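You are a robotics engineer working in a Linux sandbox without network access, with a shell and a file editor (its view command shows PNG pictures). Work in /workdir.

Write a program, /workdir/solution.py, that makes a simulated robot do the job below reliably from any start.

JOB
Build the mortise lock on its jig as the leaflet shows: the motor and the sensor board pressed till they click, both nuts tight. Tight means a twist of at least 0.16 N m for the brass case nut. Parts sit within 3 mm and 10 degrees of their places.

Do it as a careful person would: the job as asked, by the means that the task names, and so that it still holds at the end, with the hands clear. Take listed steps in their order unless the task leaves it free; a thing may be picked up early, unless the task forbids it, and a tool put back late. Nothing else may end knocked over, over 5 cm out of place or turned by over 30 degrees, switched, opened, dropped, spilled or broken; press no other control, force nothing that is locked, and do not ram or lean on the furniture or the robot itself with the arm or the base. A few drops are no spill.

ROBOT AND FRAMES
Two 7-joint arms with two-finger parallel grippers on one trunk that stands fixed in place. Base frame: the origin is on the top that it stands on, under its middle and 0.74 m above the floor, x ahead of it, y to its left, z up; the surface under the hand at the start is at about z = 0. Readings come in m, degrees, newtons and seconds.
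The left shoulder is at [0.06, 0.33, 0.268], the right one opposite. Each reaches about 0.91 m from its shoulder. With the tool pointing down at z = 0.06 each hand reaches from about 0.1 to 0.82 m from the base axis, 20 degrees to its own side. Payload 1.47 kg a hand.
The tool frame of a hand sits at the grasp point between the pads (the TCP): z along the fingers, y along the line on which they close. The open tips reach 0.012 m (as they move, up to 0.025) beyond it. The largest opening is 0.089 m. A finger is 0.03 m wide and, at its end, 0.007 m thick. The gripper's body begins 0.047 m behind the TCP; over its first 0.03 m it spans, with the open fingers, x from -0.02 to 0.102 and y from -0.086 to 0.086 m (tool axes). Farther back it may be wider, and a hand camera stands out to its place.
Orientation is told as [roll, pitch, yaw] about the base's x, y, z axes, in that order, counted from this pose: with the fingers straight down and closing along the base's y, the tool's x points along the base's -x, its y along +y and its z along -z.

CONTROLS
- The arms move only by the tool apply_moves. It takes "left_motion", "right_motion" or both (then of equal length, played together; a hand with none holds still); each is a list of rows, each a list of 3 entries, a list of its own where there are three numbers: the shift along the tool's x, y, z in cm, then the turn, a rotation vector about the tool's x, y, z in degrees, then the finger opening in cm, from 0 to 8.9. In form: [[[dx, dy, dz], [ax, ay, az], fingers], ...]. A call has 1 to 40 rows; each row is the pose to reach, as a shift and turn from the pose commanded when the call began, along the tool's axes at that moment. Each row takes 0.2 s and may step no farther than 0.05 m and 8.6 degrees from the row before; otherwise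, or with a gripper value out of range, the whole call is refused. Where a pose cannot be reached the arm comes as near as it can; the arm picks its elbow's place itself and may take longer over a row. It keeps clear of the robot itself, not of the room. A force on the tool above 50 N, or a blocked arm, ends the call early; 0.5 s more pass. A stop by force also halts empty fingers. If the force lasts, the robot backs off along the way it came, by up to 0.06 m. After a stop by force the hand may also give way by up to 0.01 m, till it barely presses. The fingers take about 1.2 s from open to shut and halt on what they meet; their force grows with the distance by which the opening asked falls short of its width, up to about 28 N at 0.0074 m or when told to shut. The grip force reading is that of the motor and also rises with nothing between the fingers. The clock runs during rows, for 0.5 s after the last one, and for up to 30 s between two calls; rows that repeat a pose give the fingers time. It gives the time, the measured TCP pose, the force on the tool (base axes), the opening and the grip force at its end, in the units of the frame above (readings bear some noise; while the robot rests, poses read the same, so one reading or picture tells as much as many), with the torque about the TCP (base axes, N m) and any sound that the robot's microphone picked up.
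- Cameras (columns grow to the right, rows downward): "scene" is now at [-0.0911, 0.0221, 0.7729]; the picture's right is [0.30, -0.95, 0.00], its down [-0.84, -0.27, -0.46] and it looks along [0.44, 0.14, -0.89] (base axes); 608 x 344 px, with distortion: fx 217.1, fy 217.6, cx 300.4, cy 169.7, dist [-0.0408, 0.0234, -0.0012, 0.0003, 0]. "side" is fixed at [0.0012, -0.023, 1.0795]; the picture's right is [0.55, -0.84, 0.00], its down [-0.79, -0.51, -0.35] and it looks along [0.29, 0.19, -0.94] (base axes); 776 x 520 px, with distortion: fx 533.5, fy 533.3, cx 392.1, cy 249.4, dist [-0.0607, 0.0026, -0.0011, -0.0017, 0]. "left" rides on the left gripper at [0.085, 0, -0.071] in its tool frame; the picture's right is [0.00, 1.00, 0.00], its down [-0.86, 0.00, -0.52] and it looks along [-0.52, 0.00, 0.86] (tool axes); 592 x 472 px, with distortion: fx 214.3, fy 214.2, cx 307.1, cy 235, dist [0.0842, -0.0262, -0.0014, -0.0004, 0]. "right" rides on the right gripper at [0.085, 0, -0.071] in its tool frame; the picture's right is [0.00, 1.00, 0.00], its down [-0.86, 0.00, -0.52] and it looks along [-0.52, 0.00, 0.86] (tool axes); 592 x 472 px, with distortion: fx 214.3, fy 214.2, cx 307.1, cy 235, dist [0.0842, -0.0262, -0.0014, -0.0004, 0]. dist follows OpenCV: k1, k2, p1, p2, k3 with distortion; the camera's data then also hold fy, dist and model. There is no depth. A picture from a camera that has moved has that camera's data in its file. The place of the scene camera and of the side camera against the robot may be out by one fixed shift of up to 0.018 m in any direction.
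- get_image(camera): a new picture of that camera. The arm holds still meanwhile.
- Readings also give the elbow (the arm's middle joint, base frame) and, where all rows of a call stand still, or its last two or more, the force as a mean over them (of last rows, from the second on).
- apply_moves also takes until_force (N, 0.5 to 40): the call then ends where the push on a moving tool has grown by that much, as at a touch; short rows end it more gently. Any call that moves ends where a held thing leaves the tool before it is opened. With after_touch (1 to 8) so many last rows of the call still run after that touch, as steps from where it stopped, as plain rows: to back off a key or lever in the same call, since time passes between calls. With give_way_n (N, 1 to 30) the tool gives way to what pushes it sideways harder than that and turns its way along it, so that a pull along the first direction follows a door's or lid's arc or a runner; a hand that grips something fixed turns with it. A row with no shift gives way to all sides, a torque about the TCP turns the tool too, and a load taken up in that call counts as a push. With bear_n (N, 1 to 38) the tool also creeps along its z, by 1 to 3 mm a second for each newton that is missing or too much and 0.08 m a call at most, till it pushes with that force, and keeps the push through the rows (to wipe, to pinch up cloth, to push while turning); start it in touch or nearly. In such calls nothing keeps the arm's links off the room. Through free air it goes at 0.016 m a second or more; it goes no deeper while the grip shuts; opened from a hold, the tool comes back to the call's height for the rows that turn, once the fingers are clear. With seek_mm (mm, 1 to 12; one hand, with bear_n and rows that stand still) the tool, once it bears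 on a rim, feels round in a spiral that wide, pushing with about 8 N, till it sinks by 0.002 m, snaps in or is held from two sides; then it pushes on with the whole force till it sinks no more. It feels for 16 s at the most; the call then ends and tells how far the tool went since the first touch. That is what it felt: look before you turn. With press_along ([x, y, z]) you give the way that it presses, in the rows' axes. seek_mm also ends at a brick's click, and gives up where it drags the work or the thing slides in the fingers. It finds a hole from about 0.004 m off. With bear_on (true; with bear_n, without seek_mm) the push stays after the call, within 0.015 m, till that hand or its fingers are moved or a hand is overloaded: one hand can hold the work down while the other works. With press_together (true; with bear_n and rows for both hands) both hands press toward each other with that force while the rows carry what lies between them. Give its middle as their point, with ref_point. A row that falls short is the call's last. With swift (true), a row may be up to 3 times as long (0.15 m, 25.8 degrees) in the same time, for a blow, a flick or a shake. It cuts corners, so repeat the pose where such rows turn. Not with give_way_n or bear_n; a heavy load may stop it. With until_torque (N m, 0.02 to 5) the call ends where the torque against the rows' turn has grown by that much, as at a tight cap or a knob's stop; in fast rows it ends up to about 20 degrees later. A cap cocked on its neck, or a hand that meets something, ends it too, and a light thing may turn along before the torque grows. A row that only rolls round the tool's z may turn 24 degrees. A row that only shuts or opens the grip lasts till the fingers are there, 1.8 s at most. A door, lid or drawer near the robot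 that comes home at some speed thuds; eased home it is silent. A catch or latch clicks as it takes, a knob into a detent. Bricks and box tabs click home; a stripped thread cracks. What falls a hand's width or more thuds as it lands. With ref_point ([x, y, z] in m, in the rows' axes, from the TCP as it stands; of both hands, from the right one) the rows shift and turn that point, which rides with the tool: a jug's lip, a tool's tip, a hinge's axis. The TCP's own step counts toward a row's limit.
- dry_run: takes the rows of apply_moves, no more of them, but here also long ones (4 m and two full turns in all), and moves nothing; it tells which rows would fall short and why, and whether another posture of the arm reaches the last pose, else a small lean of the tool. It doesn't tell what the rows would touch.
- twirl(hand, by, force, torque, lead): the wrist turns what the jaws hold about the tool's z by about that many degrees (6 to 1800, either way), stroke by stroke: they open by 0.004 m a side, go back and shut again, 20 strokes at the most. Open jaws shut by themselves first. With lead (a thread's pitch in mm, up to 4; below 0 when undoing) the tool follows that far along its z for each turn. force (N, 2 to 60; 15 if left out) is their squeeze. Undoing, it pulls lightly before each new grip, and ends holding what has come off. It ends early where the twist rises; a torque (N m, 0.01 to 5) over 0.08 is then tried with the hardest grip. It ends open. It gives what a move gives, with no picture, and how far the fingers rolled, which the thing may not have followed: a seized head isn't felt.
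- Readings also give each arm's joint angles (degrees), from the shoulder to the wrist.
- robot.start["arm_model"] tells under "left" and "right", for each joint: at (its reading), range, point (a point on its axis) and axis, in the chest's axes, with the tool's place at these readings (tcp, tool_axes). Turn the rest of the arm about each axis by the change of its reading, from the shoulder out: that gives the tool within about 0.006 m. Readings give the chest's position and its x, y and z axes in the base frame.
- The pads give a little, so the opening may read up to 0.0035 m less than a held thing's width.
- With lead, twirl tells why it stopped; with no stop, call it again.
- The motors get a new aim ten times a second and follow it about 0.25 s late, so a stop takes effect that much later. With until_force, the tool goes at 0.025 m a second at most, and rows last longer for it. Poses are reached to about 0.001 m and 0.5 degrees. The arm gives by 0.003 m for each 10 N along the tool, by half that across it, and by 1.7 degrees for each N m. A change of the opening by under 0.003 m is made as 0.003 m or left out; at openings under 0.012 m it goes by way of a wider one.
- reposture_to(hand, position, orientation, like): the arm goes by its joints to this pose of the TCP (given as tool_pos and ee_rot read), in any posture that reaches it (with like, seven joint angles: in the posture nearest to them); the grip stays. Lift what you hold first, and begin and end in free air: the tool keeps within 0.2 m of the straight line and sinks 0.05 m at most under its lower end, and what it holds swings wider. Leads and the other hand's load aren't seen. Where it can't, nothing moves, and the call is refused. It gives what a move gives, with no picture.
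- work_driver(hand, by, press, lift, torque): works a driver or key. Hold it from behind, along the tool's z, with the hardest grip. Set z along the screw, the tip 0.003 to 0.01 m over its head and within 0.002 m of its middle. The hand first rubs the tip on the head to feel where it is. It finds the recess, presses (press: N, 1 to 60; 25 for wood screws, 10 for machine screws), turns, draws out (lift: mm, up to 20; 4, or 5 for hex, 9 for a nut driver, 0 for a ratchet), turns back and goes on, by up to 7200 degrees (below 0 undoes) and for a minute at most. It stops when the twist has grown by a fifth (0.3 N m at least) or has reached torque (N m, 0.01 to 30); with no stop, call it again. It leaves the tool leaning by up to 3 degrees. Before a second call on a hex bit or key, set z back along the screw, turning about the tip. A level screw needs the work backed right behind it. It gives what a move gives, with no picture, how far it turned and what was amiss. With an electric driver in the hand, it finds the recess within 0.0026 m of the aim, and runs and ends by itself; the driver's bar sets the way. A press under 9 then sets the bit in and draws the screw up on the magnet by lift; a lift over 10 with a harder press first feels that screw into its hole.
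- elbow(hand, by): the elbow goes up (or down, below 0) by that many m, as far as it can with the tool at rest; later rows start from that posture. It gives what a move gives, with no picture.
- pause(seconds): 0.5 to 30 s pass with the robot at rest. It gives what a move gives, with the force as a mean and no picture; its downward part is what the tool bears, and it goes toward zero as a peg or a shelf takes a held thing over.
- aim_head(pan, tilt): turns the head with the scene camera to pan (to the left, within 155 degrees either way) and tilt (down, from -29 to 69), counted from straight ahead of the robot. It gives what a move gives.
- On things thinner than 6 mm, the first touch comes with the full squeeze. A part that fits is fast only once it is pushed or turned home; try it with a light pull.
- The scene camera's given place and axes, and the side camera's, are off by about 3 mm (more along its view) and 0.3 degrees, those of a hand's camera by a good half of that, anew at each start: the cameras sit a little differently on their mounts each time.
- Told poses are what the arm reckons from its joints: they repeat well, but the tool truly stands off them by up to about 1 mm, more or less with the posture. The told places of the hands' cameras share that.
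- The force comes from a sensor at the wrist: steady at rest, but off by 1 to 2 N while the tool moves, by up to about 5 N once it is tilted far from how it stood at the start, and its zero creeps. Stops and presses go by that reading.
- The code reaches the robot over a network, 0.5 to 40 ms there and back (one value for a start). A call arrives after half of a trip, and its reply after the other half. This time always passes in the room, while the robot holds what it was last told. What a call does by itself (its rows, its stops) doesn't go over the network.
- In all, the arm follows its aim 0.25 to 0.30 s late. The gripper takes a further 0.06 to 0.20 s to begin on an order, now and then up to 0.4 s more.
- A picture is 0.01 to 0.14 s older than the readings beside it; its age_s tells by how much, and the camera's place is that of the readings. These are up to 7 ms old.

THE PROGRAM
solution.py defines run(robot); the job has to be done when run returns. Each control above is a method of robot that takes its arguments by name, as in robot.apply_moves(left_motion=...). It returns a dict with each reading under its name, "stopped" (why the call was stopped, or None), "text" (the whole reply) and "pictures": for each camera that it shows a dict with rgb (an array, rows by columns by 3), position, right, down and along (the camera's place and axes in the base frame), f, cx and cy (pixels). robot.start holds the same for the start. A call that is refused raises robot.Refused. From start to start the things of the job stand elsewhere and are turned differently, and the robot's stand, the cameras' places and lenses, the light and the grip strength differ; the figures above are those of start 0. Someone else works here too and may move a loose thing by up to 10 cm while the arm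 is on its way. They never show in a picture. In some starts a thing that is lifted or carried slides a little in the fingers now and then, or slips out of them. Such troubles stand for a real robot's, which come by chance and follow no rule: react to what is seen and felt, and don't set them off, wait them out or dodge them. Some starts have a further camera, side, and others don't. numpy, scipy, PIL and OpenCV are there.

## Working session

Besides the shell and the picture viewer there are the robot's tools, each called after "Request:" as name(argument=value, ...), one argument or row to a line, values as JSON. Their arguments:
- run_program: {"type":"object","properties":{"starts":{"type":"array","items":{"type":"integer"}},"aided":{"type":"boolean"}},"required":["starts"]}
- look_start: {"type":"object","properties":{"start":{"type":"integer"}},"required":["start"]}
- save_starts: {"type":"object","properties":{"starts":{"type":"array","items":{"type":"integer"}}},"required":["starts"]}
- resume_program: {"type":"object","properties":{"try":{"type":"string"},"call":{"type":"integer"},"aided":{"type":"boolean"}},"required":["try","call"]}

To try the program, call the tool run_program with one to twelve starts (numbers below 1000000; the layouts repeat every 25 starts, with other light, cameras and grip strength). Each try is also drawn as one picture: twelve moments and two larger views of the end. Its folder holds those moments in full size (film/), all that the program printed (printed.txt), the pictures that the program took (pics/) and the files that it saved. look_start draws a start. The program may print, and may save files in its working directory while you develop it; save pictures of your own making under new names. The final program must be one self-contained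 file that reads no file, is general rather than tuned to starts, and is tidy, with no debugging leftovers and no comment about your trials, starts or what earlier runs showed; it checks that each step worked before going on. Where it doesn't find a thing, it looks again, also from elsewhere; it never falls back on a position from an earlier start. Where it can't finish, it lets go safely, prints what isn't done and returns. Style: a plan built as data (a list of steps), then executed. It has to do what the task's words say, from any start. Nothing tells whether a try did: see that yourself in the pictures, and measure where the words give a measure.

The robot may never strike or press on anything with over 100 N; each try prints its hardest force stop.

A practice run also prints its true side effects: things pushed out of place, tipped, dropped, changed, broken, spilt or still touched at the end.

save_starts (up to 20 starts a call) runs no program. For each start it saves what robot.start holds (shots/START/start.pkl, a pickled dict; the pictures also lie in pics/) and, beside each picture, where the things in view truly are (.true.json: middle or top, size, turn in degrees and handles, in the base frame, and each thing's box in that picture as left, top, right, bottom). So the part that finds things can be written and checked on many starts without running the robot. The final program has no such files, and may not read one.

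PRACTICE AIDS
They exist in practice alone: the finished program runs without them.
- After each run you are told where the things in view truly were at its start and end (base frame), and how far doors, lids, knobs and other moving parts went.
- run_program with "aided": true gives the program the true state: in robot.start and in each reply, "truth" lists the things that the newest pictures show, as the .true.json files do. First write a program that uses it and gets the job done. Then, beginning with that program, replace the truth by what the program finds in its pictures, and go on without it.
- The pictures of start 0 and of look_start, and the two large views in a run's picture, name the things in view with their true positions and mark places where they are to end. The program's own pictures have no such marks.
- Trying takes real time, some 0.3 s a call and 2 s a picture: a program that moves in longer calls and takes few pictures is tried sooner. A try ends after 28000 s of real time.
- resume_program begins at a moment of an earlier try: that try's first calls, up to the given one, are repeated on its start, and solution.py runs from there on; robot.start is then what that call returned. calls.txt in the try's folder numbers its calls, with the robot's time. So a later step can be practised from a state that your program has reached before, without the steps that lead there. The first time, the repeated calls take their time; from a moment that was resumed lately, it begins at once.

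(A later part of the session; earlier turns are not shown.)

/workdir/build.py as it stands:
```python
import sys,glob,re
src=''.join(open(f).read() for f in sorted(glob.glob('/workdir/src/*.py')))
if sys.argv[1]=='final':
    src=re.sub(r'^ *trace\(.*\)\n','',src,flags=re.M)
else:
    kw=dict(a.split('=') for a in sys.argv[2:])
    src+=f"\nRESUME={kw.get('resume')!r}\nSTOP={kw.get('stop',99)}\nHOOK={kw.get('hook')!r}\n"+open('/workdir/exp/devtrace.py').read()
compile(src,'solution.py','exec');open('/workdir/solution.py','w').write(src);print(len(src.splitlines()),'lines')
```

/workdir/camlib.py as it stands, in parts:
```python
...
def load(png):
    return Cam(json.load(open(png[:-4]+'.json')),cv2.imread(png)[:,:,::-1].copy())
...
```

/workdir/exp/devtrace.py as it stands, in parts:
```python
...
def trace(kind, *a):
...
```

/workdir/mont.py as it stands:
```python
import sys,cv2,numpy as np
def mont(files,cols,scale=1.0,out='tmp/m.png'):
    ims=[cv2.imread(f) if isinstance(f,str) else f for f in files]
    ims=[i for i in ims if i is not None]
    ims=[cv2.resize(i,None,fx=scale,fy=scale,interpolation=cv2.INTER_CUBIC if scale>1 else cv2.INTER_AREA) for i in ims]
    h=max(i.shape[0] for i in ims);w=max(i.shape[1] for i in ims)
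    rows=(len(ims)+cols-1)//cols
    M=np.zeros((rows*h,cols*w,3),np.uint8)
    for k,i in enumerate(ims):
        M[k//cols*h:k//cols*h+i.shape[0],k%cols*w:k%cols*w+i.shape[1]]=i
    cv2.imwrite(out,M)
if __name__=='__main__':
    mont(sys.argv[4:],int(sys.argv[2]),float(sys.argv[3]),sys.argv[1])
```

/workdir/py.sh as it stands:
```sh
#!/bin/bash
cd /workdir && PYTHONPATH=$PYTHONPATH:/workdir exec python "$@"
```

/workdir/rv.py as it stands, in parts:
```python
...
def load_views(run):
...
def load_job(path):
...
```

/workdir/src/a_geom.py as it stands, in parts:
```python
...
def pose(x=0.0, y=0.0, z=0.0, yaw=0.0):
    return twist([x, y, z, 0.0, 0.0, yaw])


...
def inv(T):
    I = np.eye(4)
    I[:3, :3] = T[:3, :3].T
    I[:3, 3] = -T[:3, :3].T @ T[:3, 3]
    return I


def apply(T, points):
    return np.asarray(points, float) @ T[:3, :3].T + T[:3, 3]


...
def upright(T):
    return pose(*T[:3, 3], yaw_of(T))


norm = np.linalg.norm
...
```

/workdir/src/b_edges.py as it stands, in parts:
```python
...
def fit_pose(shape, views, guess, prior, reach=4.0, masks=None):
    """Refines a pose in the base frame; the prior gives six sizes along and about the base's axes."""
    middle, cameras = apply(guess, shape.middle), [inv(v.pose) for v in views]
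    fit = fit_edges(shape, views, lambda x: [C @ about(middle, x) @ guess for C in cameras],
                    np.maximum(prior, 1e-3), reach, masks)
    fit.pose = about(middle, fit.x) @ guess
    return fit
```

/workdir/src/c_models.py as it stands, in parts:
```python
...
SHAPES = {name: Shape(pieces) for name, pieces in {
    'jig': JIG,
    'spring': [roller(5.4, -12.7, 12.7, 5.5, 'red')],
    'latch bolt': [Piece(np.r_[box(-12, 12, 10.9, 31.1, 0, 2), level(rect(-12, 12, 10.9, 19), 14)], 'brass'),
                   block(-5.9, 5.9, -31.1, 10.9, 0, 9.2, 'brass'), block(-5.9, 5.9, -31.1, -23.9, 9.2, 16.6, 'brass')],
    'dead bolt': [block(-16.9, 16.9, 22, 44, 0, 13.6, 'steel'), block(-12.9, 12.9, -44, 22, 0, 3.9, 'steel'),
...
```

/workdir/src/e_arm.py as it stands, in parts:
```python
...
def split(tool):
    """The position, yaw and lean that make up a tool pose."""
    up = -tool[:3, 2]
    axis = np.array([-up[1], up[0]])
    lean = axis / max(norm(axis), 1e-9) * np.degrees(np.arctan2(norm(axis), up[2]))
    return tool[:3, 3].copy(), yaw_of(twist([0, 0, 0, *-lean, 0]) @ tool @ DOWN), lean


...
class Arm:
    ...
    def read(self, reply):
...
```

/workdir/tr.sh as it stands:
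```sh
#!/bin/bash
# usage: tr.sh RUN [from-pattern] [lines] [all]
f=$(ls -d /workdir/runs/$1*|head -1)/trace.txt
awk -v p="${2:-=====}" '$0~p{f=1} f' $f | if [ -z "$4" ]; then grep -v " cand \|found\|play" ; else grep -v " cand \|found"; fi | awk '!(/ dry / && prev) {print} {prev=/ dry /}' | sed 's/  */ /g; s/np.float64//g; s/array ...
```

```bash
cd /workdir; cat tmp/val2.py; cat rv.py
```

```text
# replay see / held / check on stored runs
from rv import *
import sys,re,collections
res=collections.defaultdict(list)
for run in sys.argv[1:]:
    V=load_views(run);states=sorted(glob.glob(f'runs/{run}/state_*'))
    pics=[pickle.load(open(s,'rb'))['pics'] for s in states]+[len(V)-1]
    for s,a,b in zip(states,pics,pics[1:]):
        job,step=load_job(s);vs=V[a+1:b+1]
        part=next(t for t in job.things if t.name==step.part and t not in job.fitted)
        if part.pose is None or len(vs)<2: continue
        part.pose=upright(part.pose)
        if abs(part.pose[2,3]-part.foot)>3: part.foot=0
        TR.clear();ok=job.see(part,vs[:2]);fit=TR[-1][3]
        if fit.pose is not None: res['see '+part.name].append((fit.match,tint(vs[:2],part.shape,fit.pose)))
        else: print(run,part.name,'not seen')
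        if len(vs)==7:
            v=vs[4];arm=[x for x in job.arms if x.side==v.arm.side][0];arm.held,arm.hold=part,v.m['hold'];TR.clear()
            try: job.watch_hold(arm,v)
            except Setback: print('FALSE SLIDE',run,part.name)
            f,g=TR[-1][2:];res['held '+part.name].append((f.match,g.match/(1.25*f.match+0.03)))
            arm.held=None
            for x in vs[3:5]: x.arm.held=None
            nxt=load_job(states[states.index(s)+1])[0] if s!=states[-1] else job
            job.jig.pose=nxt.jig.pose
            for p,T in job.fitted.items(): p.pose=job.jig.pose@T
            job.draw_back=lambda *a:None;job.glance=lambda *a:vs[5:7];TR.clear()
            if not job.check(arm,step,part): print('FALSE CHECK',run,part.name)
            f,u=TR[-1][4:];d=norm(apply(f.pose,part.shape.middle)-apply(job.seat(step),part.shape.middle))
            res['check '+part.name].append((f.match,d,tilt_of(inv(job.seat(step))@f.pose)))
pickle.dump(dict(res),open(f'tmp/val2_{sys.argv[1]}.pkl','wb'))
from dev import *
import json,os
class A: pass
def load_views(run):
    d=glob.glob(f'/workdir/runs/{run}*')[0];meta=pickle.load(open(d+'/views.pkl','rb'))
    fs=[f for f in sorted(glob.glob(d+'/pics/*.png'),key=lambda f:int(os.path.basename(f).split('_')[0])) if not os.path.basename(f).startswith('000') and ('left' in f or 'right' in f)]
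    V=[None]
    pos=[1000*np.array(json.load(open(f[:-4]+'.json'))['position']) for f in fs];k=0;pairs=[]
    for m in meta:
        while k<len(fs) and norm(pos[k]-m['told'][:3,3])>0.2: k+=1
        if k<len(fs): pairs.append((m,fs[k]));k+=1
    for m,f in pairs:
        j=json.load(open(f[:-4]+'.json'));j['rgb']=cv2.imread(f)[:,:,::-1];v=View(j);v.told=m['told'];v.focal=m['focal'];v.centre=m['centre'];v.dist=m['dist']
        v.m=m;v.file=f;v.index=m['index'];v.tool=m['tool'];v.pose=v.told@m['mount'];v.arm=A();v.arm.held=None;v.arm.side=m['side']
        v.free[int(v.centre[1]+0.73*v.focal[1]):]=0
        for fg in finger_poses(m['span'] if m['held'] else m['opening']): cover_up(v,v.free,FINGER_PIECES,v.tool@fg,5 if np.allclose(m['mount'],np.eye(4)) else 1)
        V.append(v)
    return V
def bgr(v): return v.rgb[:,:,::-1].astype(np.uint8)
class FakeRobot:
    def __init__(s): s.start=pickle.load(open('/workdir/shots/0/start.pkl','rb'))
def load_job(path):
    st=pickle.load(open(path,'rb'));job=Job(FakeRobot())
    job.__dict__.update({k:v for k,v in st['job'].items() if k!='robot'})
    job.fixed=[Thing(d['name'],pose=d['pose'],tall=d['tall']) for d in st['fixed']]
    order=[]
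    for d in st['things']:
        t=next(t for t in job.things if t.name==d['name'] and t not in order);order.append(t);t.__dict__.update({k:d[k] for k in ('pose','foot','last')})
    for arm,d in zip(job.arms,st['arms']): arm.__dict__.update({k:v for k,v in d.items() if k!='robot'})
    job.fitted={order[i]:T for i,T in st['fitted'].items()};job.working=None if st['working'] is None else job.arms[st['working']]
    return job,PLAN[st['index']]
def gaps(job,tool,opening,apart=()):
    sk=hand_skin(opening);P=apply(tool,sk[:,:3]);out=[]
    for t in job.known(*apart):
        g=t.clearance(P)-sk[:,3]
        if g.min()<6: out.append((t.name,round(float(g.min()),1),sk[g.argmin(),:3].round(0).tolist()))
    return out
```

```bash
cd /workdir; python build.py dev; grep -h "twirl\|twirled" runs/018_start3/trace.txt | cut -c1-400 | head
```

```text
1932 lines
[707 800s]    extra twirl {'fingers rolled': 930.0, 'strokes': 6}
[707 800s] note twirled [-36.85  34.9   25.98   0.57   0.55  -0.48] None ## ['t: 799.5', 'fingers rolled: 930.0', 'strokes: 6'] [0.02, -0.01, -0.01]
[709 864s]    extra twirl {'fingers rolled': 970.0, 'strokes': 6}
[709 864s] note twirled [-36.38  35.05  21.97   0.47  -0.9  -40.77] None ## ['t: 863.7', 'fingers rolled: 970.0', 'strokes: 6'] [0.02, 0.04, 0.0]
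[711 901s]    extra twirl {'fingers rolled': 253.0, 'strokes': 4}
[711 901s] note twirled [-35.89  34.68  21.08  -0.7    0.81 125.11] the twist at the wrist rose to the torque asked for ## ['t: 901.2', 'fingers rolled: 253.0', 'strokes: 4', 'stopped: the twist at the wrist rose to the torque asked for'] [0.03, 0.03, 0.0]
[746 988s]    extra twirl {'fingers rolled': 980.0, 'strokes': 6}
[746 988s] note twirled [ 28.11 -37.39  26.03   0.57   0.3  -65.49] None ## ['t: 988.5', 'fingers rolled: 980.0', 'strokes: 6'] [0.05, 0.01, -0.02]
[748 1054s]    extra twirl {'fingers rolled': 980.0, 'strokes': 6}
[748 1054s] note twirled [ 27.41 -37.84  21.83   0.34  -0.05 -65.18] None ## ['t: 1054.4', 'fingers rolled: 980.0', 'strokes: 6'] [0.06, 0.02, -0.01]
```

Request:
run_program(
  starts=[3],
  aided=true,
)

```text
start 3: the program ran to its end; ended at 397 s after 369 calls; force stops 0; side effects: none; picture: runs/020_start3/film.png
truly, at the start (base frame, m): brass latch bolt middle [0.2, 0.282, 0.009], turned 59.0 degrees; red bolt spring middle [0.397, 0.246, 0.006], turned -178.0 degrees; bronze follower middle [0.322, 0.401, 0.01], turned 125.0 degrees; steel dead bolt middle [0.274, 0.602, 0.009], turned -170.0 degrees; brass tumbler plate middle [0.412, 0.372, 0.018], turned -93.0 degrees; blue tumbler plate middle [0.415, 0.424, 0.018], turned -93.0 degrees; copper tumbler plate middle [0.418, 0.475, 0.018], turned -93.0 degrees; large white gear middle [0.366, -0.022, 0.008], turned 58.0 degrees; small black gear middle [0.151, 0.203, 0.008], turned 59.0 degrees; yellow spacer sleeve middle [0.492, 0.188, 0.01], turned -161.0 degrees; yellow spacer sleeve middle [0.318, 0.496, 0.01], turned -171.0 degrees; mortise case cover middle [0.501, -0.126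, 0.014], turned -8.0 degrees; square handle bar middle [0.442, 0.598, 0.04], turned -93.0 degrees; brass case nut middle [0.168, -0.225, 0.009], turned 113.0 degrees; brass case nut middle [0.425, 0.188, 0.009], turned 25.0 degrees; worm drive motor middle [0.169, 0.086, 0.008], turned -144.0 degrees
truly, at the end (base frame, m): brass latch bolt middle [0.322, 0.24, 0.024], turned -90.0 degrees; red bolt spring middle [0.277, 0.239, 0.021], turned 90.0 degrees; bronze follower middle [0.303, 0.219, 0.027], turned -91.0 degrees; steel dead bolt middle [0.309, 0.166, 0.024], turned -90.0 degrees; brass tumbler plate middle [0.412, 0.372, 0.018], turned -93.0 degrees; blue tumbler plate middle [0.415, 0.424, 0.018], turned -93.0 degrees; copper tumbler plate middle [0.418, 0.475, 0.018], turned -93.0 degrees; large white gear middle [0.366, -0.022, 0.008], turned 58.0 degrees; small black gear middle [0.151, 0.203, 0.008], turned 59.0 degrees; yellow spacer sleeve middle [0.492, 0.188, 0.01], turned -161.0 degrees; yellow spacer sleeve middle [0.318, 0.496, 0.01], turned -171.0 degrees; mortise case cover middle [0.501, -0.126, 0.014], turned -8.0 degrees; square handle bar middle [0.442, 0.598, 0.04], turned -93.0 degrees; brass case nut middle [0.168, -0.225, 0.009], turned 113.0 degrees; brass case nut middle [0.425, 0.188, 0.009], turned 25.0 degrees; worm drive motor middle [0.169, 0.086, 0.008], turned -144.0 degrees
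_settle(hint) for hint in hints]
                                          ~~~~~~~~~~~~^^^^^^
  File "solution.py", line 859, in _settle
    fit = fit_pose(shape, self.views, fit.pose, np.maximum(freedom, 0.2) * reach / [2, 2, 2, 0.6, 0.6, 0.6], reach)
  File "solution.py", line 341, in fit_pose
    fit = fit_edges(shape, views, lambda x: [C @ about(middle, x) @ guess for C in cameras],
                    np.maximum(prior, 1e-3), reach, masks)
  File "solution.py", line 319, in fit_edges
    length = np.concatenate([s.length for s in sites])
ValueError: need at least one array to concatenate
```

```bash
cd /workdir; W=210 ./tr.sh 020 "=====" 90; ls runs/020_start3
```

```text
[90 95s] ===== 0 spring 0 cpu 15
[94 110s] way left cost 1.63 open 35.4 [ 400.81 246.61 25.28 -176.71 0. ] [ 400.81 246.61 55.28 -176.71 0. ]
[102 117s] see spring m 0.73 c 0.76 [396.43 246.02 0.92 0.01 3.1 ] d [ 0.26 0.02 0.92 -0.01 0. 0.03] err [ -0.57 0.03 0.42 -178.9 0. ]
[105 122s] gripped 25.6 of 25.4 [-0.4 -0.2 0.3] 28.1
[106 122s] held m 0.57 n 80 [ 0.11 -0. 0.02 -0. 0. -0.05] err [ -0.46 0.27 0.41 -179.86 0. ]
[113 130s] laid early 0.8 [419.1 274.5 0.78 0.3 0.04] hand [423.2 274.5 25.7 179.7 0.3]
[116 133s] ===== 0 spring 1 cpu 18
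[117 133s] way left cost 3.88 open 20.8 [418.92 278.74 27.08 -90. 0. ] [279.64 240.37 42.2 179.79 0.12]
[126 140s] see spring m 0.74 c 0.95 [418.99 273.89 -0.76 0.02 -0.26] d [-0.01 -0.28 -0.76 0.02 -0. -0.05] err [ -0.01 -0.11 -1.26 179.74 0. ]
[129 145s] gripped 11.2 of 10.8 [0. 0. 0.] 28.1
[130 145s] held m 0.68 n 28 [-0.29 0.02 -0.02 -0. 0. 0.05] err [ 0.04 -1.4 -1.24 179.45 1. ]
[140 153s] jig m 0.62 [304.1 170.13 15.07 -0.22 0.19 -89.79]
[140 153s] held m 0.87 n 28 [-0.04 0.01 -0. -0. 0.22 -0. ] err [ -1.72 -0.39 -0.98 179.96 1. ]
[140 153s] slid? 0.87 -> 0.89 [-0.08 0.07 -0.03 -0. 0.76 -0. ]
[141 158s] lowered False [ 0.25 -0.07 3.09 0.28 -0.08 0.25] [-0.1 0. 0.1]
[151 165s] check spring m 0.73 [ 0.94 0.45 -0.66 0.32 -0.38 -0.32] err [ -1. 0.13 -0.99 179.89 30. ]
[151 165s] ===== 1 latch bolt 0 cpu 19
[152 165s] way left cost 2.87 open 21.8 [209.71 276.35 28.4 150.65 15. ] [209.71 276.35 58.4 150.65 15. ]
[160 172s] see latch bolt m 0.62 c 0.95 [199.07 281.67 0.26 0.06 59.45] d [ 0.17 -0.2 0.26 0.06 -0.02 0.02] err [-0.93 -0.33 -0.44 0.45 0. ]
[163 177s] gripped 12.1 of 11.800000000000004 [0.1 0.2 0.2] 28.1
[164 177s] held m 0.50 n 170 [-0.16 0.03 -0.02 0. 0.01 0.43] err [-0.37 0.22 -0.38 0.03 0. ]
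[172 187s] laid early 0.2 [242.38 493.04 0.2 0.11 60.11] hand [252.6 487.2 28.7 150.49 14.9 ]
[175 191s] ===== 1 latch bolt 1 cpu 22
[176 191s] way left cost 3.08 open 34.0 [229.53 500.15 30.92 -30. 0. ] [ 335.19 240.26 45.82 -179.79 0.26]
[185 200s] see latch bolt m 0.63 c 0.92 [242.76 492.65 0.73 0.1 60.09] d [-0.1 0.05 0.73 -0.04 0.09 -0.06] err [-0.23 -0.35 0.03 0.09 0. ]
[188 205s] gripped 23.9 of 24 [0.2 0.1 0.1] 27.9
[189 205s] held m 0.62 n 333 [ 0.36 0.21 0.06 -0. 0.04 -0.5 ] err [-0.11 0.44 0.01 0.5 0. ]
[199 214s] jig m 0.57 [304.27 170.04 15. -0.13 0.2 -89.71]
[199 214s] held m 0.61 n 332 [-0.39 -0.12 -0.12 -0. 0.83 0.14] err [ 0.19 -0.22 0.41 0.15 0. ]
[199 214s] slid? 0.61 -> 0.64 [-0.67 -0.23 0.9 -0.02 5.67 0.21]
[200 220s] lowered True [-0.05 0.81 1.1 0.28 -0.05 -0.14] [-0.4 0. 0.3]
[210 227s] check latch bolt m 0.68 [-0.24 -0.11 0.6 -0.15 0.09 0.11] err [-0.95 0.35 -0.1 0.4 0. ]
[210 227s] ===== 2 dead bolt 0 cpu 23
[211 227s] way left cost 2.92 open 43.8 [278.5 575.11 30.43 99.81 0. ] [ 335.95 166.17 45.31 -179.71 0.22]
[220 236s] see dead bolt m 0.60 c 0.96 [ 273.98 602.76 -0.07 0.36 -170.06] d [-0. -0.02 -0.07 0.36 -0.03 0.02] err [-0.02 0.7 -0.32 -0.06 0. ]
[223 241s] gripped 34.0 of 33.8 [0. 0.3 0.1] 28.1
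[224 241s] held m 0.45 n 436 [ 0.52 0.27 -0.05 0.02 -0.18 -0.14] err [-0.5 0.18 -0.14 0.04 0. ]
[234 249s] jig m 0.60 [304.22 169.88 15.39 -0.1 -0.02 -89.72]
[234 249s] held m 0.62 n 431 [-0.34 -0.23 -0.15 0.03 -0.13 0.39] err [-0.01 0.2 0.53 0.15 0. ]
[234 249s] slid? 0.62 -> 0.64 [-1.59 -0.4 1.18 0.15 -0.6 0.28]
[235 256s] lowered True [ 0.07 0.16 -0.16 -0.16 -0.08 -0.02] [-0.8 0.3 0.6]
[245 263s] check dead bolt m 0.75 [ 0.3 0.47 0.33 -0.11 0.06 0.02] err [-0.22 -0.4 0.47 0.3 0. ]
[245 263s] ===== 3 follower 0 cpu 24
[246 263s] way left cost 1.77 open 34.4 [313.44 414.25 31.91 125.6 0. ] [303.08 202.92 47.25 -89.72 0.09]
[255 270s] see follower m 0.62 c 0.90 [314.54 412.93 -1.02 0.12 126.4 ] d [-0.21 0.36 -1.04 0.1 0.06 0.18] err [ 0.48 1.15 -1.64 1.4 0. ]
[258 275s] gripped 24.8 of 24.4 [-0.2 -0.2 0.3] 27.6
[259 275s] held m 0.52 n 319 [-0.57 -0.03 -0.08 0. -0.01 0.88] err [-1.23 1.46 -1.59 0.51 0. ]
[269 285s] jig m 0.61 [303.97 169.66 15.65 -0.05 0.13 -89.77]
[269 285s] held m 0.58 n 319 [ 0.23 -0.1 -0.06 -0.01 -0.54 -0.09] err [ 0.35 -1.71 -1.19 0.6 0. ]
[269 285s] slid? 0.58 -> 0.59 [ 0.75 -0.18 -0.62 -0. -0.02 -0.02]
[270 290s] lowered True [-0.27 0.29 2.45 0.22 0.01 -0.22] [ 0.1 -0.1 0.1]
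[271 292s] lowered True [-0.17 0.63 2.45 0.12 0. -0.12] [-0.4 0.1 0.6]
[273 294s] lowered True [ 0.33 0.19 2.15 0.22 0.01 -0.22] [-0.6 -0.3 1.8]
[274 296s] lowered True [ 0.03 0.29 2.05 0.22 0.01 -0.12] [-0.3 0.2 0.8]
[276 299s] lowered True [ 0.33 0.69 2.05 0.22 0.01 -0.12] [-0.1 0.1 0.3]
[277 300s] lowered True [ 0.42 0.54 1.26 0.31 0.21 -0.12] [-0.1 0. -0.7]
[287 307s] check follower m 0.54 [-0.49 -1.22 2.32 2.07 2.78 -0.95] err [-1.55 0.03 1.05 0.32 10. ]
[287 307s] ===== 3 follower 1 cpu 25
[298 317s] examined follower [301.45 219.03 28.05] worth 0.25 m 0.55 s 0.53 c 0.90 sh 1.31 su 0.65 [304. 206.1 17.91 9.83 -90.43] err [-0.4 -0.14 1.02 0.57 10. ] next [0.16, 0.16]
[369 397s] dry left hand would fall short: row 2, 3, 4, 5, 6 (row 2: the arm is stretched; short by 0.035 m and 0.0 degrees; another posture of the arm reaches the last pose)
[369 397s] examined follower [750.92 442.74 16. ] worth 0.09 m 0.40 s 0.29 c 0.05 sh 1.15 su 0.92 [856.93 588.51 -0.21 3.3 -87.8 ] err [553.02 382.49 -17.33 3.2 10. ] next [0.08, 0.08]
[369 397s] Traceback (most recent call last):
 File "solution.py", line 1929, in run
 del PLAN[STOP:]; _run(robot)
 ~~~~^^^^^^^
 File "solution.py", line 1813, in run
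 job.build(steps[0])
 ~~~~~~~~~^^^^^^^^^^
 File "solution.py", line 1791, in build
 if self.attempt(step, part):
 ~~~~~~~~~~~~^^^^^^^^^^^^
 File "solution.py", line 1749, in attempt
 self.hunt(part, [self.seat(step)])
 ~~~~~~~~~^^^^^^^^^^^^^^^^^^^^^^^^^
 File "solution.py", line 1440, in hunt
 best = max(best, self.examine(part, place, hints), key=lambda fit: fit.worth)
 ~~~~~~~~~~~~^^^^^^^^^^^^^^^^^^^^
 File "solution.py", line 1423, in examine
 fit = Traces(self.look_round(arm, place), part, self.known(part)).locate(self.bare[:, :2], hints)
 File "solution.py", line 870, in locate
 rests, fits = self.part.shape.rests, [self._settle(hint) for hint in hints]
 ~~~~~~~~~~~~^^^^^^
 File "solution.py", line 859, in _settle
 fit = fit_pose(shape, self.views, fit.pose, np.maximum(freedom, 0.2) * reach / [2, 2, 2, 0.6, 0.6, 0.6], reach)
 File "solution.py", line 341, in fit_pose
 fit = fit_edges(shape, views, lambda x: [C @ about(middle, x) @ guess for C in cameras],
 np.maximum(prior, 1e-3), reach, masks)
 File "solution.py", line 319, in fit_edges
 length = np.concatenate([s.length for s in sites])
ValueError: need at least one  to concatenate
calls.txt
film
film.png
fit_01_spring.jpg
fit_02_spring.jpg
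fit_03_latch_bolt.jpg
fit_04_latch_bolt.jpg
fit_05_dead_bolt.jpg
fit_06_follower.jpg
fit_07_follower.jpg
pics
printed.txt
solution.py
state_0090.pkl
state_0116.pkl
state_0151.pkl
state_0175.pkl
state_0210.pkl
state_0245.pkl
state_0287.pkl
trace.txt
views.pkl
```

```bash
cd /workdir; for r in 018_start3 018_start4 018_start6 018_start7 018_start8 017_start3; do W=170 ./tr.sh $r "===== 3" 14 | awk '/===== 4/{exit} {print}'; done; grep -n "def put" -A48 tmp/src_018/h_job.py | head -90
```

```text
[221 235s] ===== 3 follower 0 cpu 19
[222 235s] way left cost 1.77 open 34.4 [313.54 413.86 31.91 125.4 0. ] [302.75 203.49 46.73 -89.69 0.24]
[231 242s] see follower m 0.47 c 0.97 [314.28 413.02 -1.32 0.21 126.87] d [ 0.4 0.04 -1.32 0.16 -0.13 -0.03] err [ 0.33 1.33 -1.95 1.87 0. ]
[234 246s] gripped 24.8 of 24.4 [-0.3 -0.1 0. ] 28.3
[235 246s] held m 0.33 n 317 [-0.41 -0.01 -0.07 -0. -0.02 1.59] err [-0.87 1.68 -1.82 0.27 0. ]
[245 256s] jig m 0.55 [303.68 169.95 15.38 -0.02 0.12 -89.8 ]
[245 256s] held m 0.47 n 326 [ 0.12 -0.19 -0.15 -0.01 -0.7 -0.14] err [-0.33 -0.77 -1.36 0.52 0. ]
[246 262s] lowered True [ 0.21 0.59 2.38 0. -0.18 -0.18] [-0.2 0.2 0.1]
[247 263s] lowered False [ 1.25 0.65 1.59 0.1 -0.08 -0.18] [-1.5 -0.8 7.9]
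[249 266s] lowered True [-0.19 -0.2 2.38 0. -0.18 -0.18] [-0.1 0.2 0.2]
[250 267s] lowered True [ 0.11 0.4 1.78 0. -0.18 -0.18] [-0.3 -0.1 0. ]
[252 270s] lowered True [ 1.03 0.03 1.51 -0.11 0.32 -0.18] [-0.2 -0.4 0.4]
[253 271s] lowered False [ 1.18 0.39 1.41 0.19 0.42 -0.18] [-1.3 -0.2 7.4]
[263 278s] jig m 0.52 [303.63 169.96 15.35 0.1 0.1 -89.8 ]
[247 260s] ===== 3 follower 0 cpu 19
[248 260s] way left cost 2.21 open 34.4 [369.76 631.21 31.91 -87.32 0. ] [303.44 203.47 46.88 -89.8 0.31]
[256 268s] see follower m 0.56 c 0.95 [370.51 633.49 0.05 0.05 -85.28] d [-0.01 -0.02 0.05 0.04 0.03 -0.18] err [ 0.41 -0.19 -0.54 0.72 0. ]
[259 273s] gripped 24.9 of 24.4 [ 0.3 -0.5 0.6] 27.9
[260 273s] held m 0.44 n 312 [ 0.13 0.25 0. 0.01 0.01 -0.44] err [-0.25 -0.08 -0.58 0.15 0. ]
[270 283s] jig m 0.62 [304.12 170.16 15.27 -0. 0.08 -89.86]
[270 283s] held m 0.56 n 316 [-0.07 -0.01 -0.22 0.01 0.46 0.02] err [0.42 0.62 0.16 0.23 0. ]
[271 289s] lowered True [ 0.07 1.21 4.08 0.24 0.12 -0. ] [ 0.3 -0.7 0.7]
[272 290s] lowered True [ 0.02 1.37 4.08 0.34 0.22 -0. ] [ 0.5 -0.3 1.1]
[274 293s] lowered True [ 0.28 0.61 0.18 0.24 0.12 -0. ] [ 0.8 -0.4 0.4]
[284 301s] jig m 0.61 [304.04 170.38 15.28 -0.01 0.08 -89.85]
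[284 301s] check follower m 0.55 [-0.09 -0.29 0.71 -1.58 -0.22 -0.24] err [-0.06 0.86 0.37 -0.08 0. ]
[219 232s] ===== 3 follower 0 cpu 17
[220 232s] way left cost 2.30 open 34.4 [ 205.05 277.2 34.57 -144.03 15. ] [ 205.05 277.2 64.57 -144.03 15. ]
[228 238s] see follower m 0.62 c 0.97 [ 209.48 280.64 -0.01 0.12 -114.08] d [ 0.01 -0.03 -0.01 -0.12 -0.02 0.04] err [-0.05 -0.16 -0.62 -0.08 0. ]
[231 244s] gripped 24.7 of 24.442882642682065 [ 0.7 -0.3 0.9] 28.2
[232 244s] held m 0.59 n 365 [-0.44 0.06 -0.01 0. 0.03 0.1 ] err [-0.12 -0.78 -0.47 -0.19 0. ]
[239 253s] note laid [ 175.79 112.1 0.13 0.23 0.11 -158.02]
[242 256s] ===== 3 follower 1 cpu 21
[243 256s] way left cost 1.75 open 34.4 [ 173.01 110.97 31.91 -158.02 0. ] [303.03 202.67 47.08 -90.06 0.18]
[252 261s] see follower m 0.59 c 0.98 [ 176.25 111.67 0.39 0.11 -157.74] d [-0.12 -0. 0.39 -0.08 0.07 0.04] err [-0.38 -0.29 -0.19 -0.74 0. ]
[255 266s] gripped 24.7 of 24.4 [-0.2 0.3 0.3] 27.5
[256 266s] held m 0.52 n 305 [ 0.22 0.11 0.05 0. 0.04 -0.45] err [-0.09 -0.5 -0.28 -0.3 0. ]
[266 274s] jig m 0.64 [303.5 169.45 15.03 -0.07 0.18 -90.08]
[266 274s] held m 0.49 n 295 [-0.06 -0.31 0.21 -0.03 0.42 -0.43] err [ 0.29 -0.86 -0.21 0.43 0. ]
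[267 280s] lowered True [ 0.46 0.63 0.15 0.27 -0.01 -0.09] [0.1 0.2 0.5]
[291 308s] ===== 3 follower 0 cpu 21
[292 308s] way left cost 3.89 open 34.4 [ 291.89 321.19 37.41 -123.54 0. ] [303.45 205.94 52.32 90.01 0.19]
[300 314s] see follower m 0.53 c 0.98 [291.63 320.55 0.11 0.23 56.64] d [-0.03 -0.01 0.11 -0.01 0.23 -0.03] err [ 0.3 0.42 -0.44 -0.36 2. ]
[303 319s] gripped 24.8 of 24.4 [ 0.1 -0.6 -0.1] 27.6
[304 319s] held m 0.50 n 257 [-0.46 -0.09 -0.04 -0. 0. 1. ] err [ 0.14 0.11 -0.53 -1.36 2. ]
[314 328s] jig m 0.65 [304.13 170.26 14.97 -0.08 0.16 -90.13]
[314 328s] held m 0.60 n 257 [-0.56 0.16 -0.42 0.02 0.39 -0.28] err [ 0.57 0.44 -0.32 -0.57 2. ]
[315 335s] lowered True [ 0.18 0.51 0.46 0.17 -0.04 0.06] [-0.1 -0.2 0.3]
[325 342s] jig m 0.65 [304.25 170.08 14.8 -0.21 0.26 -89.99]
[325 342s] check follower m 0.59 [ 0.39 0.66 -0.05 1.25 -1.21 0.71] err [ 0.57 0.24 -1.1 -0.28 0. ]
[203 214s] ===== 3 follower 0 cpu 17
[204 214s] way left cost 1.76 open 34.4 [162.66 228.18 34.57 174.28 15. ] [162.66 228.18 64.57 174.28 15. ]
[213 226s] see follower m 0.70 c 0.66 [153.33 229.24 0.13 0.04 -6.33] d [ 0.13 -0.04 0.13 -0.03 -0.03 0.1 ] err [-0.96 -0.28 -0.48 -0.33 0. ]
[216 231s] gripped 24.8 of 24.442882642682065 [0.1 0.2 0.2] 28.3
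[217 231s] held m 0.64 n 212 [-0.56 0.48 -0.05 0.01 0.01 0.43] err [-1.48 -0.62 -0.32 -0.77 0. ]
[224 242s] note laid [274.59 455.83 0.31 0.26 0.05 71.16]
[227 245s] ===== 3 follower 1 cpu 21
[228 245s] way left cost 1.87 open 34.4 [ 274.59 455.83 31.91 -108.84 0. ] [302.64 205.06 46.75 89.92 0.25]
[236 249s] see follower m 0.59 c 0.98 [274. 455.96 0.14 0.1 71.19] d [ 0.08 0. 0.14 0.01 -0.1 -0.01] err [-0.31 -1.71 -0.48 -0.81 0. ]
[239 254s] gripped 24.8 of 24.4 [0.4 0. 0.4] 27.8
[240 254s] held m 0.55 n 251 [ 0.01 -0. -0. 0.01 -0.03 -0.24] err [-0.28 -1.74 -0.43 -0.57 0. ]
[250 264s] jig m 0.63 [303.54 169.5 14.84 -0.42 0.3 -90.04]
[250 264s] held m 0.54 n 251 [ 0.16 0.29 0.17 0.02 -0.1 -0.27] err [-0.84 0.26 -0.34 0.3 0. ]
[251 270s] lowered True [-0.03 0.19 3.87 0.79 0.09 -0.16] [0.1 0.3 0.4]
158:    def put(self, step, part, way):
159-        """Carries the held part to its seat and lets it go there."""
160-        arm = way.arm
161-
162-        x, y, yaw = *step.seat[:2], way.turn
163-
164-        def tool_for(dx, dy, height):
165-            seat = self.jig.pose @ pose(x + dx, y + dy, height, yaw)
166-            return upright(seat) @ inv(arm.hold)
167-
168-        low, arm.heard = step.seat[2] + step.drop, ''
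169-        views = self.two_looks(arm, tool_for(0, 0, low), POST_TOP + 6 - low)
170-        self.see_jig(views)
171-        self.see_held(arm, views[-1], [0.3, 0.1, 0.3, 0.1, 1.0, 0.2 if part.period else 0])
172-        top = (inv(self.jig.pose) @ arm.aim @ arm.hold)[2, 3]
173-        for dx, dy in ((0, 0), (0, 0), (0.8, 0), (-0.8, 0), (0, -0.8), (0, 0.8)):
174-            shy = -1.3 if step.shy else 0
175-            stops = [tool_for(dx, dy + shy, top)]
176-            if step.shy:
177-                stops += [tool_for(dx, dy + shy, step.shy + 2), tool_for(dx, dy, step.shy)]
178-            for force in (5, 10):
179-                touched = arm.feel(*stops, tool_for(dx, dy, low - (0 if step.drop else 2)), force=force)
180-                at, stops = untwist(inv(self.jig.pose) @ arm.tool @ arm.hold), []
181-                trace('lowered', arm, step, touched, at)
182-                if at[2] < low + 1.5 or step.finish in ('screw', 'plug'):
183-                    break
184-            if step.finish in ('screw', 'plug') or at[2] < low + (3 if step.finish == 'press' else 1.5):
185-                break
186-            top = max(at[2] + 4, (step.shy or 0) + 2)
187-            arm.go(raised(arm.aim, top - at[2]))
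188-        else:
189-            raise Setback(f'the {part.name} does not go into its seat')
190-        if step.finish == 'screw':
191-            self.screw(arm)
192-        if step.finish == 'plug':
193-            self.plug(arm)
194-        self.let_go(arm)
195-        part.pose = self.jig.pose @ pose(*step.seat, way.turn)
196-        if step.finish == 'press':
197-            self.press(arm, part)
198-
199-    def let_go(self, arm):
200-        arm.held.pose, arm.held = arm.tool @ arm.hold, None
201-        arm.set_gap(arm.width + 4.5)
202-        arm.go(raised(arm.aim, 6), step=3)
203-        arm.go(self.lifted(arm, arm.aim, arm.span, 26), step=15)
204-
205-    def press(self, arm, part):
206-        """Presses on a part with the shut fingers, harder and harder, until it clicks."""
```

View /workdir/runs/020_start3/fit_06_follower.jpg

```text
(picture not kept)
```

```bash
cd /workdir; cat > tmp/zreg.py <<'E'
import glob,re,numpy as np,collections
rows=[]
def nums(s): return [float(x) for x in re.findall(r'-?\d+\.?\d*(?:e-?\d+)?',s)]
for f in sorted(glob.glob('runs/01[678]_*/trace.txt'))+glob.glob('runs/020*/trace.txt'):
    blocks=open(f).read().split('=====')[1:]
    for b in blocks:
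        name=' '.join(b.split('\n')[0].split()[1:-3])
        L=[l.split('] ',1)[1] for l in b.split('\n')[1:] if '] ' in l]
        see=[l for l in L if l.startswith('see ') and 'NOTH' not in l];jig=[l for l in L if l.startswith('jig')];low=[l for l in L if l.startswith('lowered')];held=[l for l in L if l.startswith('held')];way=[l for l in L if l.startswith('way')]
        if not(see and jig and low and len(held)>1): continue
        zs=nums(re.findall(r'\[(.*?)\]',see[-1])[0])[2];zj=nums(re.findall(r'\[(.*?)\]',jig[0])[0])[2]-15
        zl=nums(re.findall(r'\[(.*?)\]',low[-1])[0])[2];zh=sum(nums(re.findall(r'\[(.*?)\]',h)[0])[2] for h in held[:2])
        if 'tumbler' in name: zs-=16
        if name=='bar': zs-=8
        rows.append((f[5:16],name,way[0].split()[1],zs,zj,zh,zl,len(low)))
by=collections.defaultdict(list)
for r in rows: by[r[1]].append(r[3:])
X=[];Y=[]
for n,v in by.items():
    v=np.array(v);print(f'{n:16}',len(v),'see',v[:,0].mean().round(2),v[:,0].std().round(2),'jig',v[:,1].mean().round(2),v[:,1].std().round(2),'low',v[:,3].mean().round(2),v[:,3].std().round(2),'low w/o est',(v[:,3]-v[:,0]+v[:,1]+v[:,2]).mean().round(2),(v[:,3]-v[:,0]+v[:,1]+v[:,2]).std().round(2),'retries',(v[:,4]>1).sum())
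    if n in('latch bolt','dead bolt','follower','black gear','white gear','sleeve','cover'):
        v=v[v[:,3]<2.5];X.append(v[:,:3]-v[:,:3].mean(0));Y.append(v[:,3]-v[:,3].mean())
X=np.concatenate(X);Y=np.concatenate(Y);c=np.linalg.lstsq(X,Y,rcond=None)[0];print(len(Y),c,Y.std(),(Y-X@c).std())
E
python tmp/zreg.py
```

```text
spring           11 see -0.15 0.49 jig 0.05 0.12 low 3.57 0.28 low w/o est 3.73 0.4 retries 0
latch bolt       11 see 0.65 0.32 jig 0.04 0.18 low 0.57 0.44 low w/o est 0.03 0.19 retries 0
dead bolt        12 see -0.68 0.39 jig -0.02 0.15 low 1.6 5.9 low w/o est 2.21 5.74 retries 4
follower         11 see -0.55 0.73 jig 0.19 0.23 low 0.45 0.83 low w/o est 1.03 1.3 retries 7
brass tumbler    8 see 0.07 0.35 jig -0.09 0.12 low 1.74 0.26 low w/o est 1.64 0.36 retries 1
blue tumbler     8 see 0.77 0.31 jig -0.01 0.11 low 1.83 0.3 low w/o est 1.23 0.28 retries 0
copper tumbler   7 see 0.8 0.14 jig -0.05 0.11 low 1.6 0.23 low w/o est 0.91 0.3 retries 0
sensor board     7 see -0.75 0.39 jig 0.05 0.11 low 1.03 0.32 low w/o est 1.65 0.11 retries 1
motor            7 see -1.51 0.3 jig 0.17 0.15 low 0.67 0.86 low w/o est 2.41 1.1 retries 2
black gear       7 see 0.45 0.34 jig 0.01 0.17 low 0.3 0.48 low w/o est -0.08 0.2 retries 0
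white gear       7 see 0.11 0.41 jig 0.06 0.17 low -0.13 0.32 low w/o est -0.15 0.19 retries 0
sleeve           14 see 0.32 0.31 jig -0.02 0.2 low 0.26 0.34 low w/o est -0.11 0.32 retries 1
cover            7 see 0.28 0.22 jig -0.04 0.13 low 0.03 0.3 low w/o est -0.33 0.08 retries 0
nut              12 see 0.47 0.34 jig -0.03 0.11 low 6.48 0.49 low w/o est 6.0 0.42 retries 0
bar              5 see -0.79 0.26 jig 0.07 0.26 low -0.88 0.37 low w/o est 0.07 0.16 retries 0
68 [ 0.23327379 -0.37712698 -0.50466229] 0.47493997650589753 0.45260393976434177
```

```bash
cd /workdir; cat dev.py | head -30; cat > tmp/val4.py <<'E'
# compare estimators of the part's place along the tool's x
from rv import *
import sys,collections
NAME={'brass latch bolt':'latch bolt','red bolt spring':'spring','bronze follower':'follower','steel dead bolt':'dead bolt','brass tumbler plate':'brass tumbler','blue tumbler plate':'blue tumbler','copper tumbler plate':'copper tumbler','large white gear':'white gear','small black gear':'black gear','yellow spacer sleeve':'sleeve','mortise case cover':'cover','square handle bar':'bar','brass case nut':'nut','worm drive motor':'motor','bolt sensor board':'sensor board'}
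def true_of(v,name,T):
    sh=SHAPES[name];c=apply(T,sh.middle);ts=[t for t in v.m['truth'] if NAME.get(t['name'])==name]
    if not ts: return None
    t=min(ts,key=lambda t:norm(1000*np.array(t['centre'])-c));return 1000*np.array(t['centre'])
res=[]
for run in sys.argv[1:]:
    V=load_views(run);states=sorted(glob.glob(f'runs/{run}/state_*'))
    pics=[pickle.load(open(s,'rb'))['pics'] for s in states]+[len(V)-1]
    for s,a,b in zip(states,pics,pics[1:]):
        job,step=load_job(s);vs=V[a+1:b+1]
        part=next(t for t in job.things if t.name==step.part and t not in job.fitted)
        if part.pose is None or len(vs)<5 or not vs[2].m['held'] or not vs[4].m['held']: continue
        part.pose=upright(part.pose)
        if abs(part.pose[2,3]-part.foot)>3: part.foot=0
        part.pose[2,3]=part.foot
        if not job.see(part,vs[:2]): continue
        sh=part.shape;T0=part.pose.copy();Tz=T0.copy();Tz[2,3]=part.foot
        tr=true_of(vs[1],part.name,T0)
        if tr is None or norm((tr-apply(T0,sh.middle))[:2])>4: continue
        ax=vs[2].tool[:3,:3];yaw=4 if part.period else 0
        E=lambda T,tr=tr,ax=ax:((apply(T,sh.middle)-tr)*[1,1,0])@ax
        r=dict(run=run,name=part.name,dz=T0[2,3]-part.foot,free=E(T0))
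        r['far']=E(fit_pose(sh,vs[:1],Tz,[2,2,0,0,0,yaw],4).pose);r['near']=E(fit_pose(sh,vs[1:2],Tz,[2,2,0,0,0,yaw],4).pose);r['both']=E(fit_pose(sh,vs[:2],Tz,[2,2,0,0,0,yaw],4).pose)
        r['ray']=(apply(inv(vs[0].tool),apply(T0,sh.middle))-[85,0,-71])
        h=vs[2].m['hold'].copy()
        for key,dz in (('held0',0),('heldfree',r['dz'])):
            G=vs[2].tool@h;G[2,3]=part.foot+dz;t2=true_of(vs[2],part.name,G)
            f=fit_pose(sh,vs[2:3],G,[1,1,0,0,0,yaw/2],4);r[key]=E(f.pose,t2 if t2 is not None else tr)
            hh=inv(vs[2].tool)@f.pose;f2=fit_pose(sh,vs[4:5],vs[4].tool@hh,[1,1,0,0,0,yaw/2],4)
            r[key+'_change']=apply(inv(vs[4].tool)@f2.pose,sh.middle)-apply(hh,sh.middle)
        r['moved']=((true_of(vs[2],part.name,vs[2].tool@h)-tr)*[1,1,0])@ax if true_of(vs[2],part.name,vs[2].tool@h) is not None else np.zeros(3)
        res.append(r)
pickle.dump(res,open(f'tmp/val4_{sys.argv[1]}.pkl','wb'))
E
nproc; rm -f tmp/val4_*.pkl
(./py.sh tmp/val4.py 018_start3 018_start4 018_start6 016_start0 &  ./py.sh tmp/val4.py 018_start7 018_start8 016_start2 016_start5 017_start10 & wait) 2>&1 | tail -5
cat > tmp/show4.py <<'E'
import pickle,glob,numpy as np,collections
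R=sum((pickle.load(open(f,'rb')) for f in glob.glob('tmp/val4_*.pkl')),[]);by=collections.defaultdict(list)
for r in R: by[r['name']].append(r)
K=['free','far','near','both','held0','heldfree','held0_change','moved']
print(' '*22,*[f'{k:>12}' for k in K])
for n,v in list(by.items())+[('ALL',R)]:
    print(f'{n:14}{len(v):3} {np.mean([r["dz"] for r in v]):5.2f}',*[f'{np.mean([r[k][0] for r in v]):6.2f}±{np.std([r[k][0] for r in v]):4.2f} ' for k in K],np.mean([r['ray'] for r in v],0).round())
print('y',*[f'{np.mean([r[k][1] for r in R]):6.2f}±{np.std([r[k][1] for r in R]):4.2f} ' for k in K])
E
python tmp/show4.py
```

```text
import glob,pickle
for f in sorted(glob.glob('/workdir/src/*.py')): exec(compile(open(f).read(),f,'exec'))
from mont import mont
JIG=SHAPES['jig']
TR=[]
def trace(*a): TR.append(a)
np.set_printoptions(precision=2,suppress=True,linewidth=200)
def draw(view,shape,T,scale=3,pad=25,sites=True,roi=None,size=None):
    C=inv(view.pose)@T
    s=Sites(view,shape,C,2.0,spacing=3.0)
    uv=view.project(apply(C,shape.points))
    x0,y0=np.maximum(uv.min(0)-pad,0).astype(int);x1,y1=np.minimum(uv.max(0)+pad,[view.width,view.height]).astype(int)
    if roi: x0,y0,x1,y1=roi
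    if size: scale=size/max(x1-x0,y1-y0,1)
    if x1-x0<2 or y1-y0<2: return np.zeros((10,10,3),np.uint8)
    im=cv2.resize(view.rgb[y0:y1,x0:x1,::-1].astype(np.uint8),None,fx=scale,fy=scale,interpolation=cv2.INTER_CUBIC)
    if sites:
        for p in s.uv:
            q=(p-[x0,y0]+0.5)*scale-0.5
            cv2.circle(im,(int(q[0]*16),int(q[1]*16)),16,(255,0,255),-1,cv2.LINE_AA,4)
    return im
def static_mask(rgbs):
    sd=np.std(np.array(rgbs,np.float32),0).mean(2); mean=np.mean(rgbs,(0,3))
    m=(np.max(rgbs,(0,3))<95); m[405:]=1
    m=cv2.dilate(cv2.morphologyEx(m.astype(np.uint8),cv2.MORPH_CLOSE,np.ones((25,25))),np.ones((9,9)))
    return (1-m).astype(np.uint8)
def model_fit(build,params,views,T0,poseprior,fixed=(),sig=1.5,iters=(5,3,2,2,2),perview=(0.15,0.05),verbose=True):
    """joint fit of model parameters, object pose and small per-view corrections"""
    names=[k for k in params if k not in fixed];P=dict(params);T=T0.copy();nv=len(views);D=np.zeros((nv,6));Tt=np.zeros(6)
    for width in iters:
2
    V=load_views(run);states=sorted(glob.glob(f'runs/{run}/state_*'))
  File "/workdir/rv.py", line 5, in load_views
    d=glob.glob(f'/workdir/runs/{run}*')[0];meta=pickle.load(open(d+'/views.pkl','rb'))
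                                                             ~~~~^^^^^^^^^^^^^^^^^^^^^
FileNotFoundError: [Errno 2] No such file or directory: '/workdir/runs/017_start10/views.pkl'
                               free          far         near         both        held0     heldfree held0_change        moved
spring          4 -0.02  -0.21±0.33   -0.17±0.36   -0.30±0.54   -0.21±0.40   -0.48±0.20   -0.50±0.33    0.25±0.38    0.19±0.28  [-25.   0. 145.]
latch bolt      3  1.00  -0.18±0.73   -0.23±0.68   -0.95±0.64   -0.35±0.72   -0.64±0.79    0.17±0.90   -0.22±0.71    0.00±0.00  [-25.   0. 149.]
dead bolt       4 -0.78  -0.80±0.74   -0.65±0.74   -0.20±0.44   -0.55±0.73   -0.40±0.20   -1.39±0.76   -0.20±0.14   -0.00±0.60  [-35.  -0. 124.]
follower        4 -0.08  -0.52±0.24   -0.49±0.14   -0.47±0.23   -0.48±0.16   -0.60±0.43   -0.63±0.80    0.04±0.32    0.13±0.27  [ -5.   0. 124.]
brass tumbler   4  0.21   0.08±0.34    0.23±0.35   -0.20±0.39    0.05±0.35   -0.40±0.32   -0.26±0.52   -0.05±0.37    0.04±0.08  [ -5.  -2. 123.]
blue tumbler    4  0.70   0.04±0.31    0.08±0.33   -0.26±0.28   -0.04±0.29   -0.29±0.37    0.14±0.39   -0.10±0.27   -0.04±0.08  [ -6.  -2. 122.]
copper tumbler  4  0.75  -0.02±0.30   -0.14±0.16   -0.41±0.37   -0.24±0.24   -0.51±0.38    0.04±0.40    0.03±0.27   -0.01±0.02  [ -6.  -0. 122.]
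motor           4 -1.41  -0.33±0.66   -0.07±0.79    0.15±0.48   -0.23±0.68    0.48±0.57   -0.85±0.45   -0.02±0.27    0.00±0.00  [-26.  -0. 126.]
black gear      4  0.54  -0.14±0.37   -0.14±0.37   -0.50±0.20   -0.28±0.27   -0.61±0.20   -0.21±0.40    0.16±0.15    0.00±0.00  [-15.   0. 128.]
white gear      4  0.24  -0.06±0.12   -0.10±0.14   -0.14±0.24   -0.12±0.15   -0.46±0.43   -0.29±0.35    0.03±0.24    0.30±0.31  [-17.  -0. 131.]
sleeve          8  0.35  -0.16±0.43   -0.14±0.48   -0.43±0.50   -0.25±0.46   -0.47±0.48   -0.17±0.41   -0.31±0.45   -0.03±0.09  [-23.  -6. 136.]
cover           4  0.21  -0.52±0.58   -0.51±0.57   -0.51±0.65   -0.51±0.59   -0.60±0.75   -0.50±0.75    0.33±0.24   -0.03±0.05  [-20.  -4. 132.]
nut             6  0.08  -0.27±0.48   -0.19±0.53   -0.29±0.43   -0.31±0.45   -0.32±0.46   -0.25±0.47   -0.10±0.40    0.00±0.00  [-20.  -0. 180.]
bar             3 -0.69   0.12±0.28    0.22±0.19    0.34±0.83    0.25±0.21    0.87±0.25    0.26±0.03    0.47±0.64    0.00±0.00  [-20.  -1. 142.]
ALL            60  0.09  -0.22±0.52   -0.17±0.52   -0.31±0.53   -0.24±0.49   -0.34±0.59   -0.32±0.67   -0.01±0.43    0.03±0.23  [-18.  -1. 136.]
y  -0.07±0.45   -0.07±0.52   -0.05±0.40   -0.06±0.45    0.03±0.49    0.03±0.49   -0.09±0.42   -0.09±0.49 
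```

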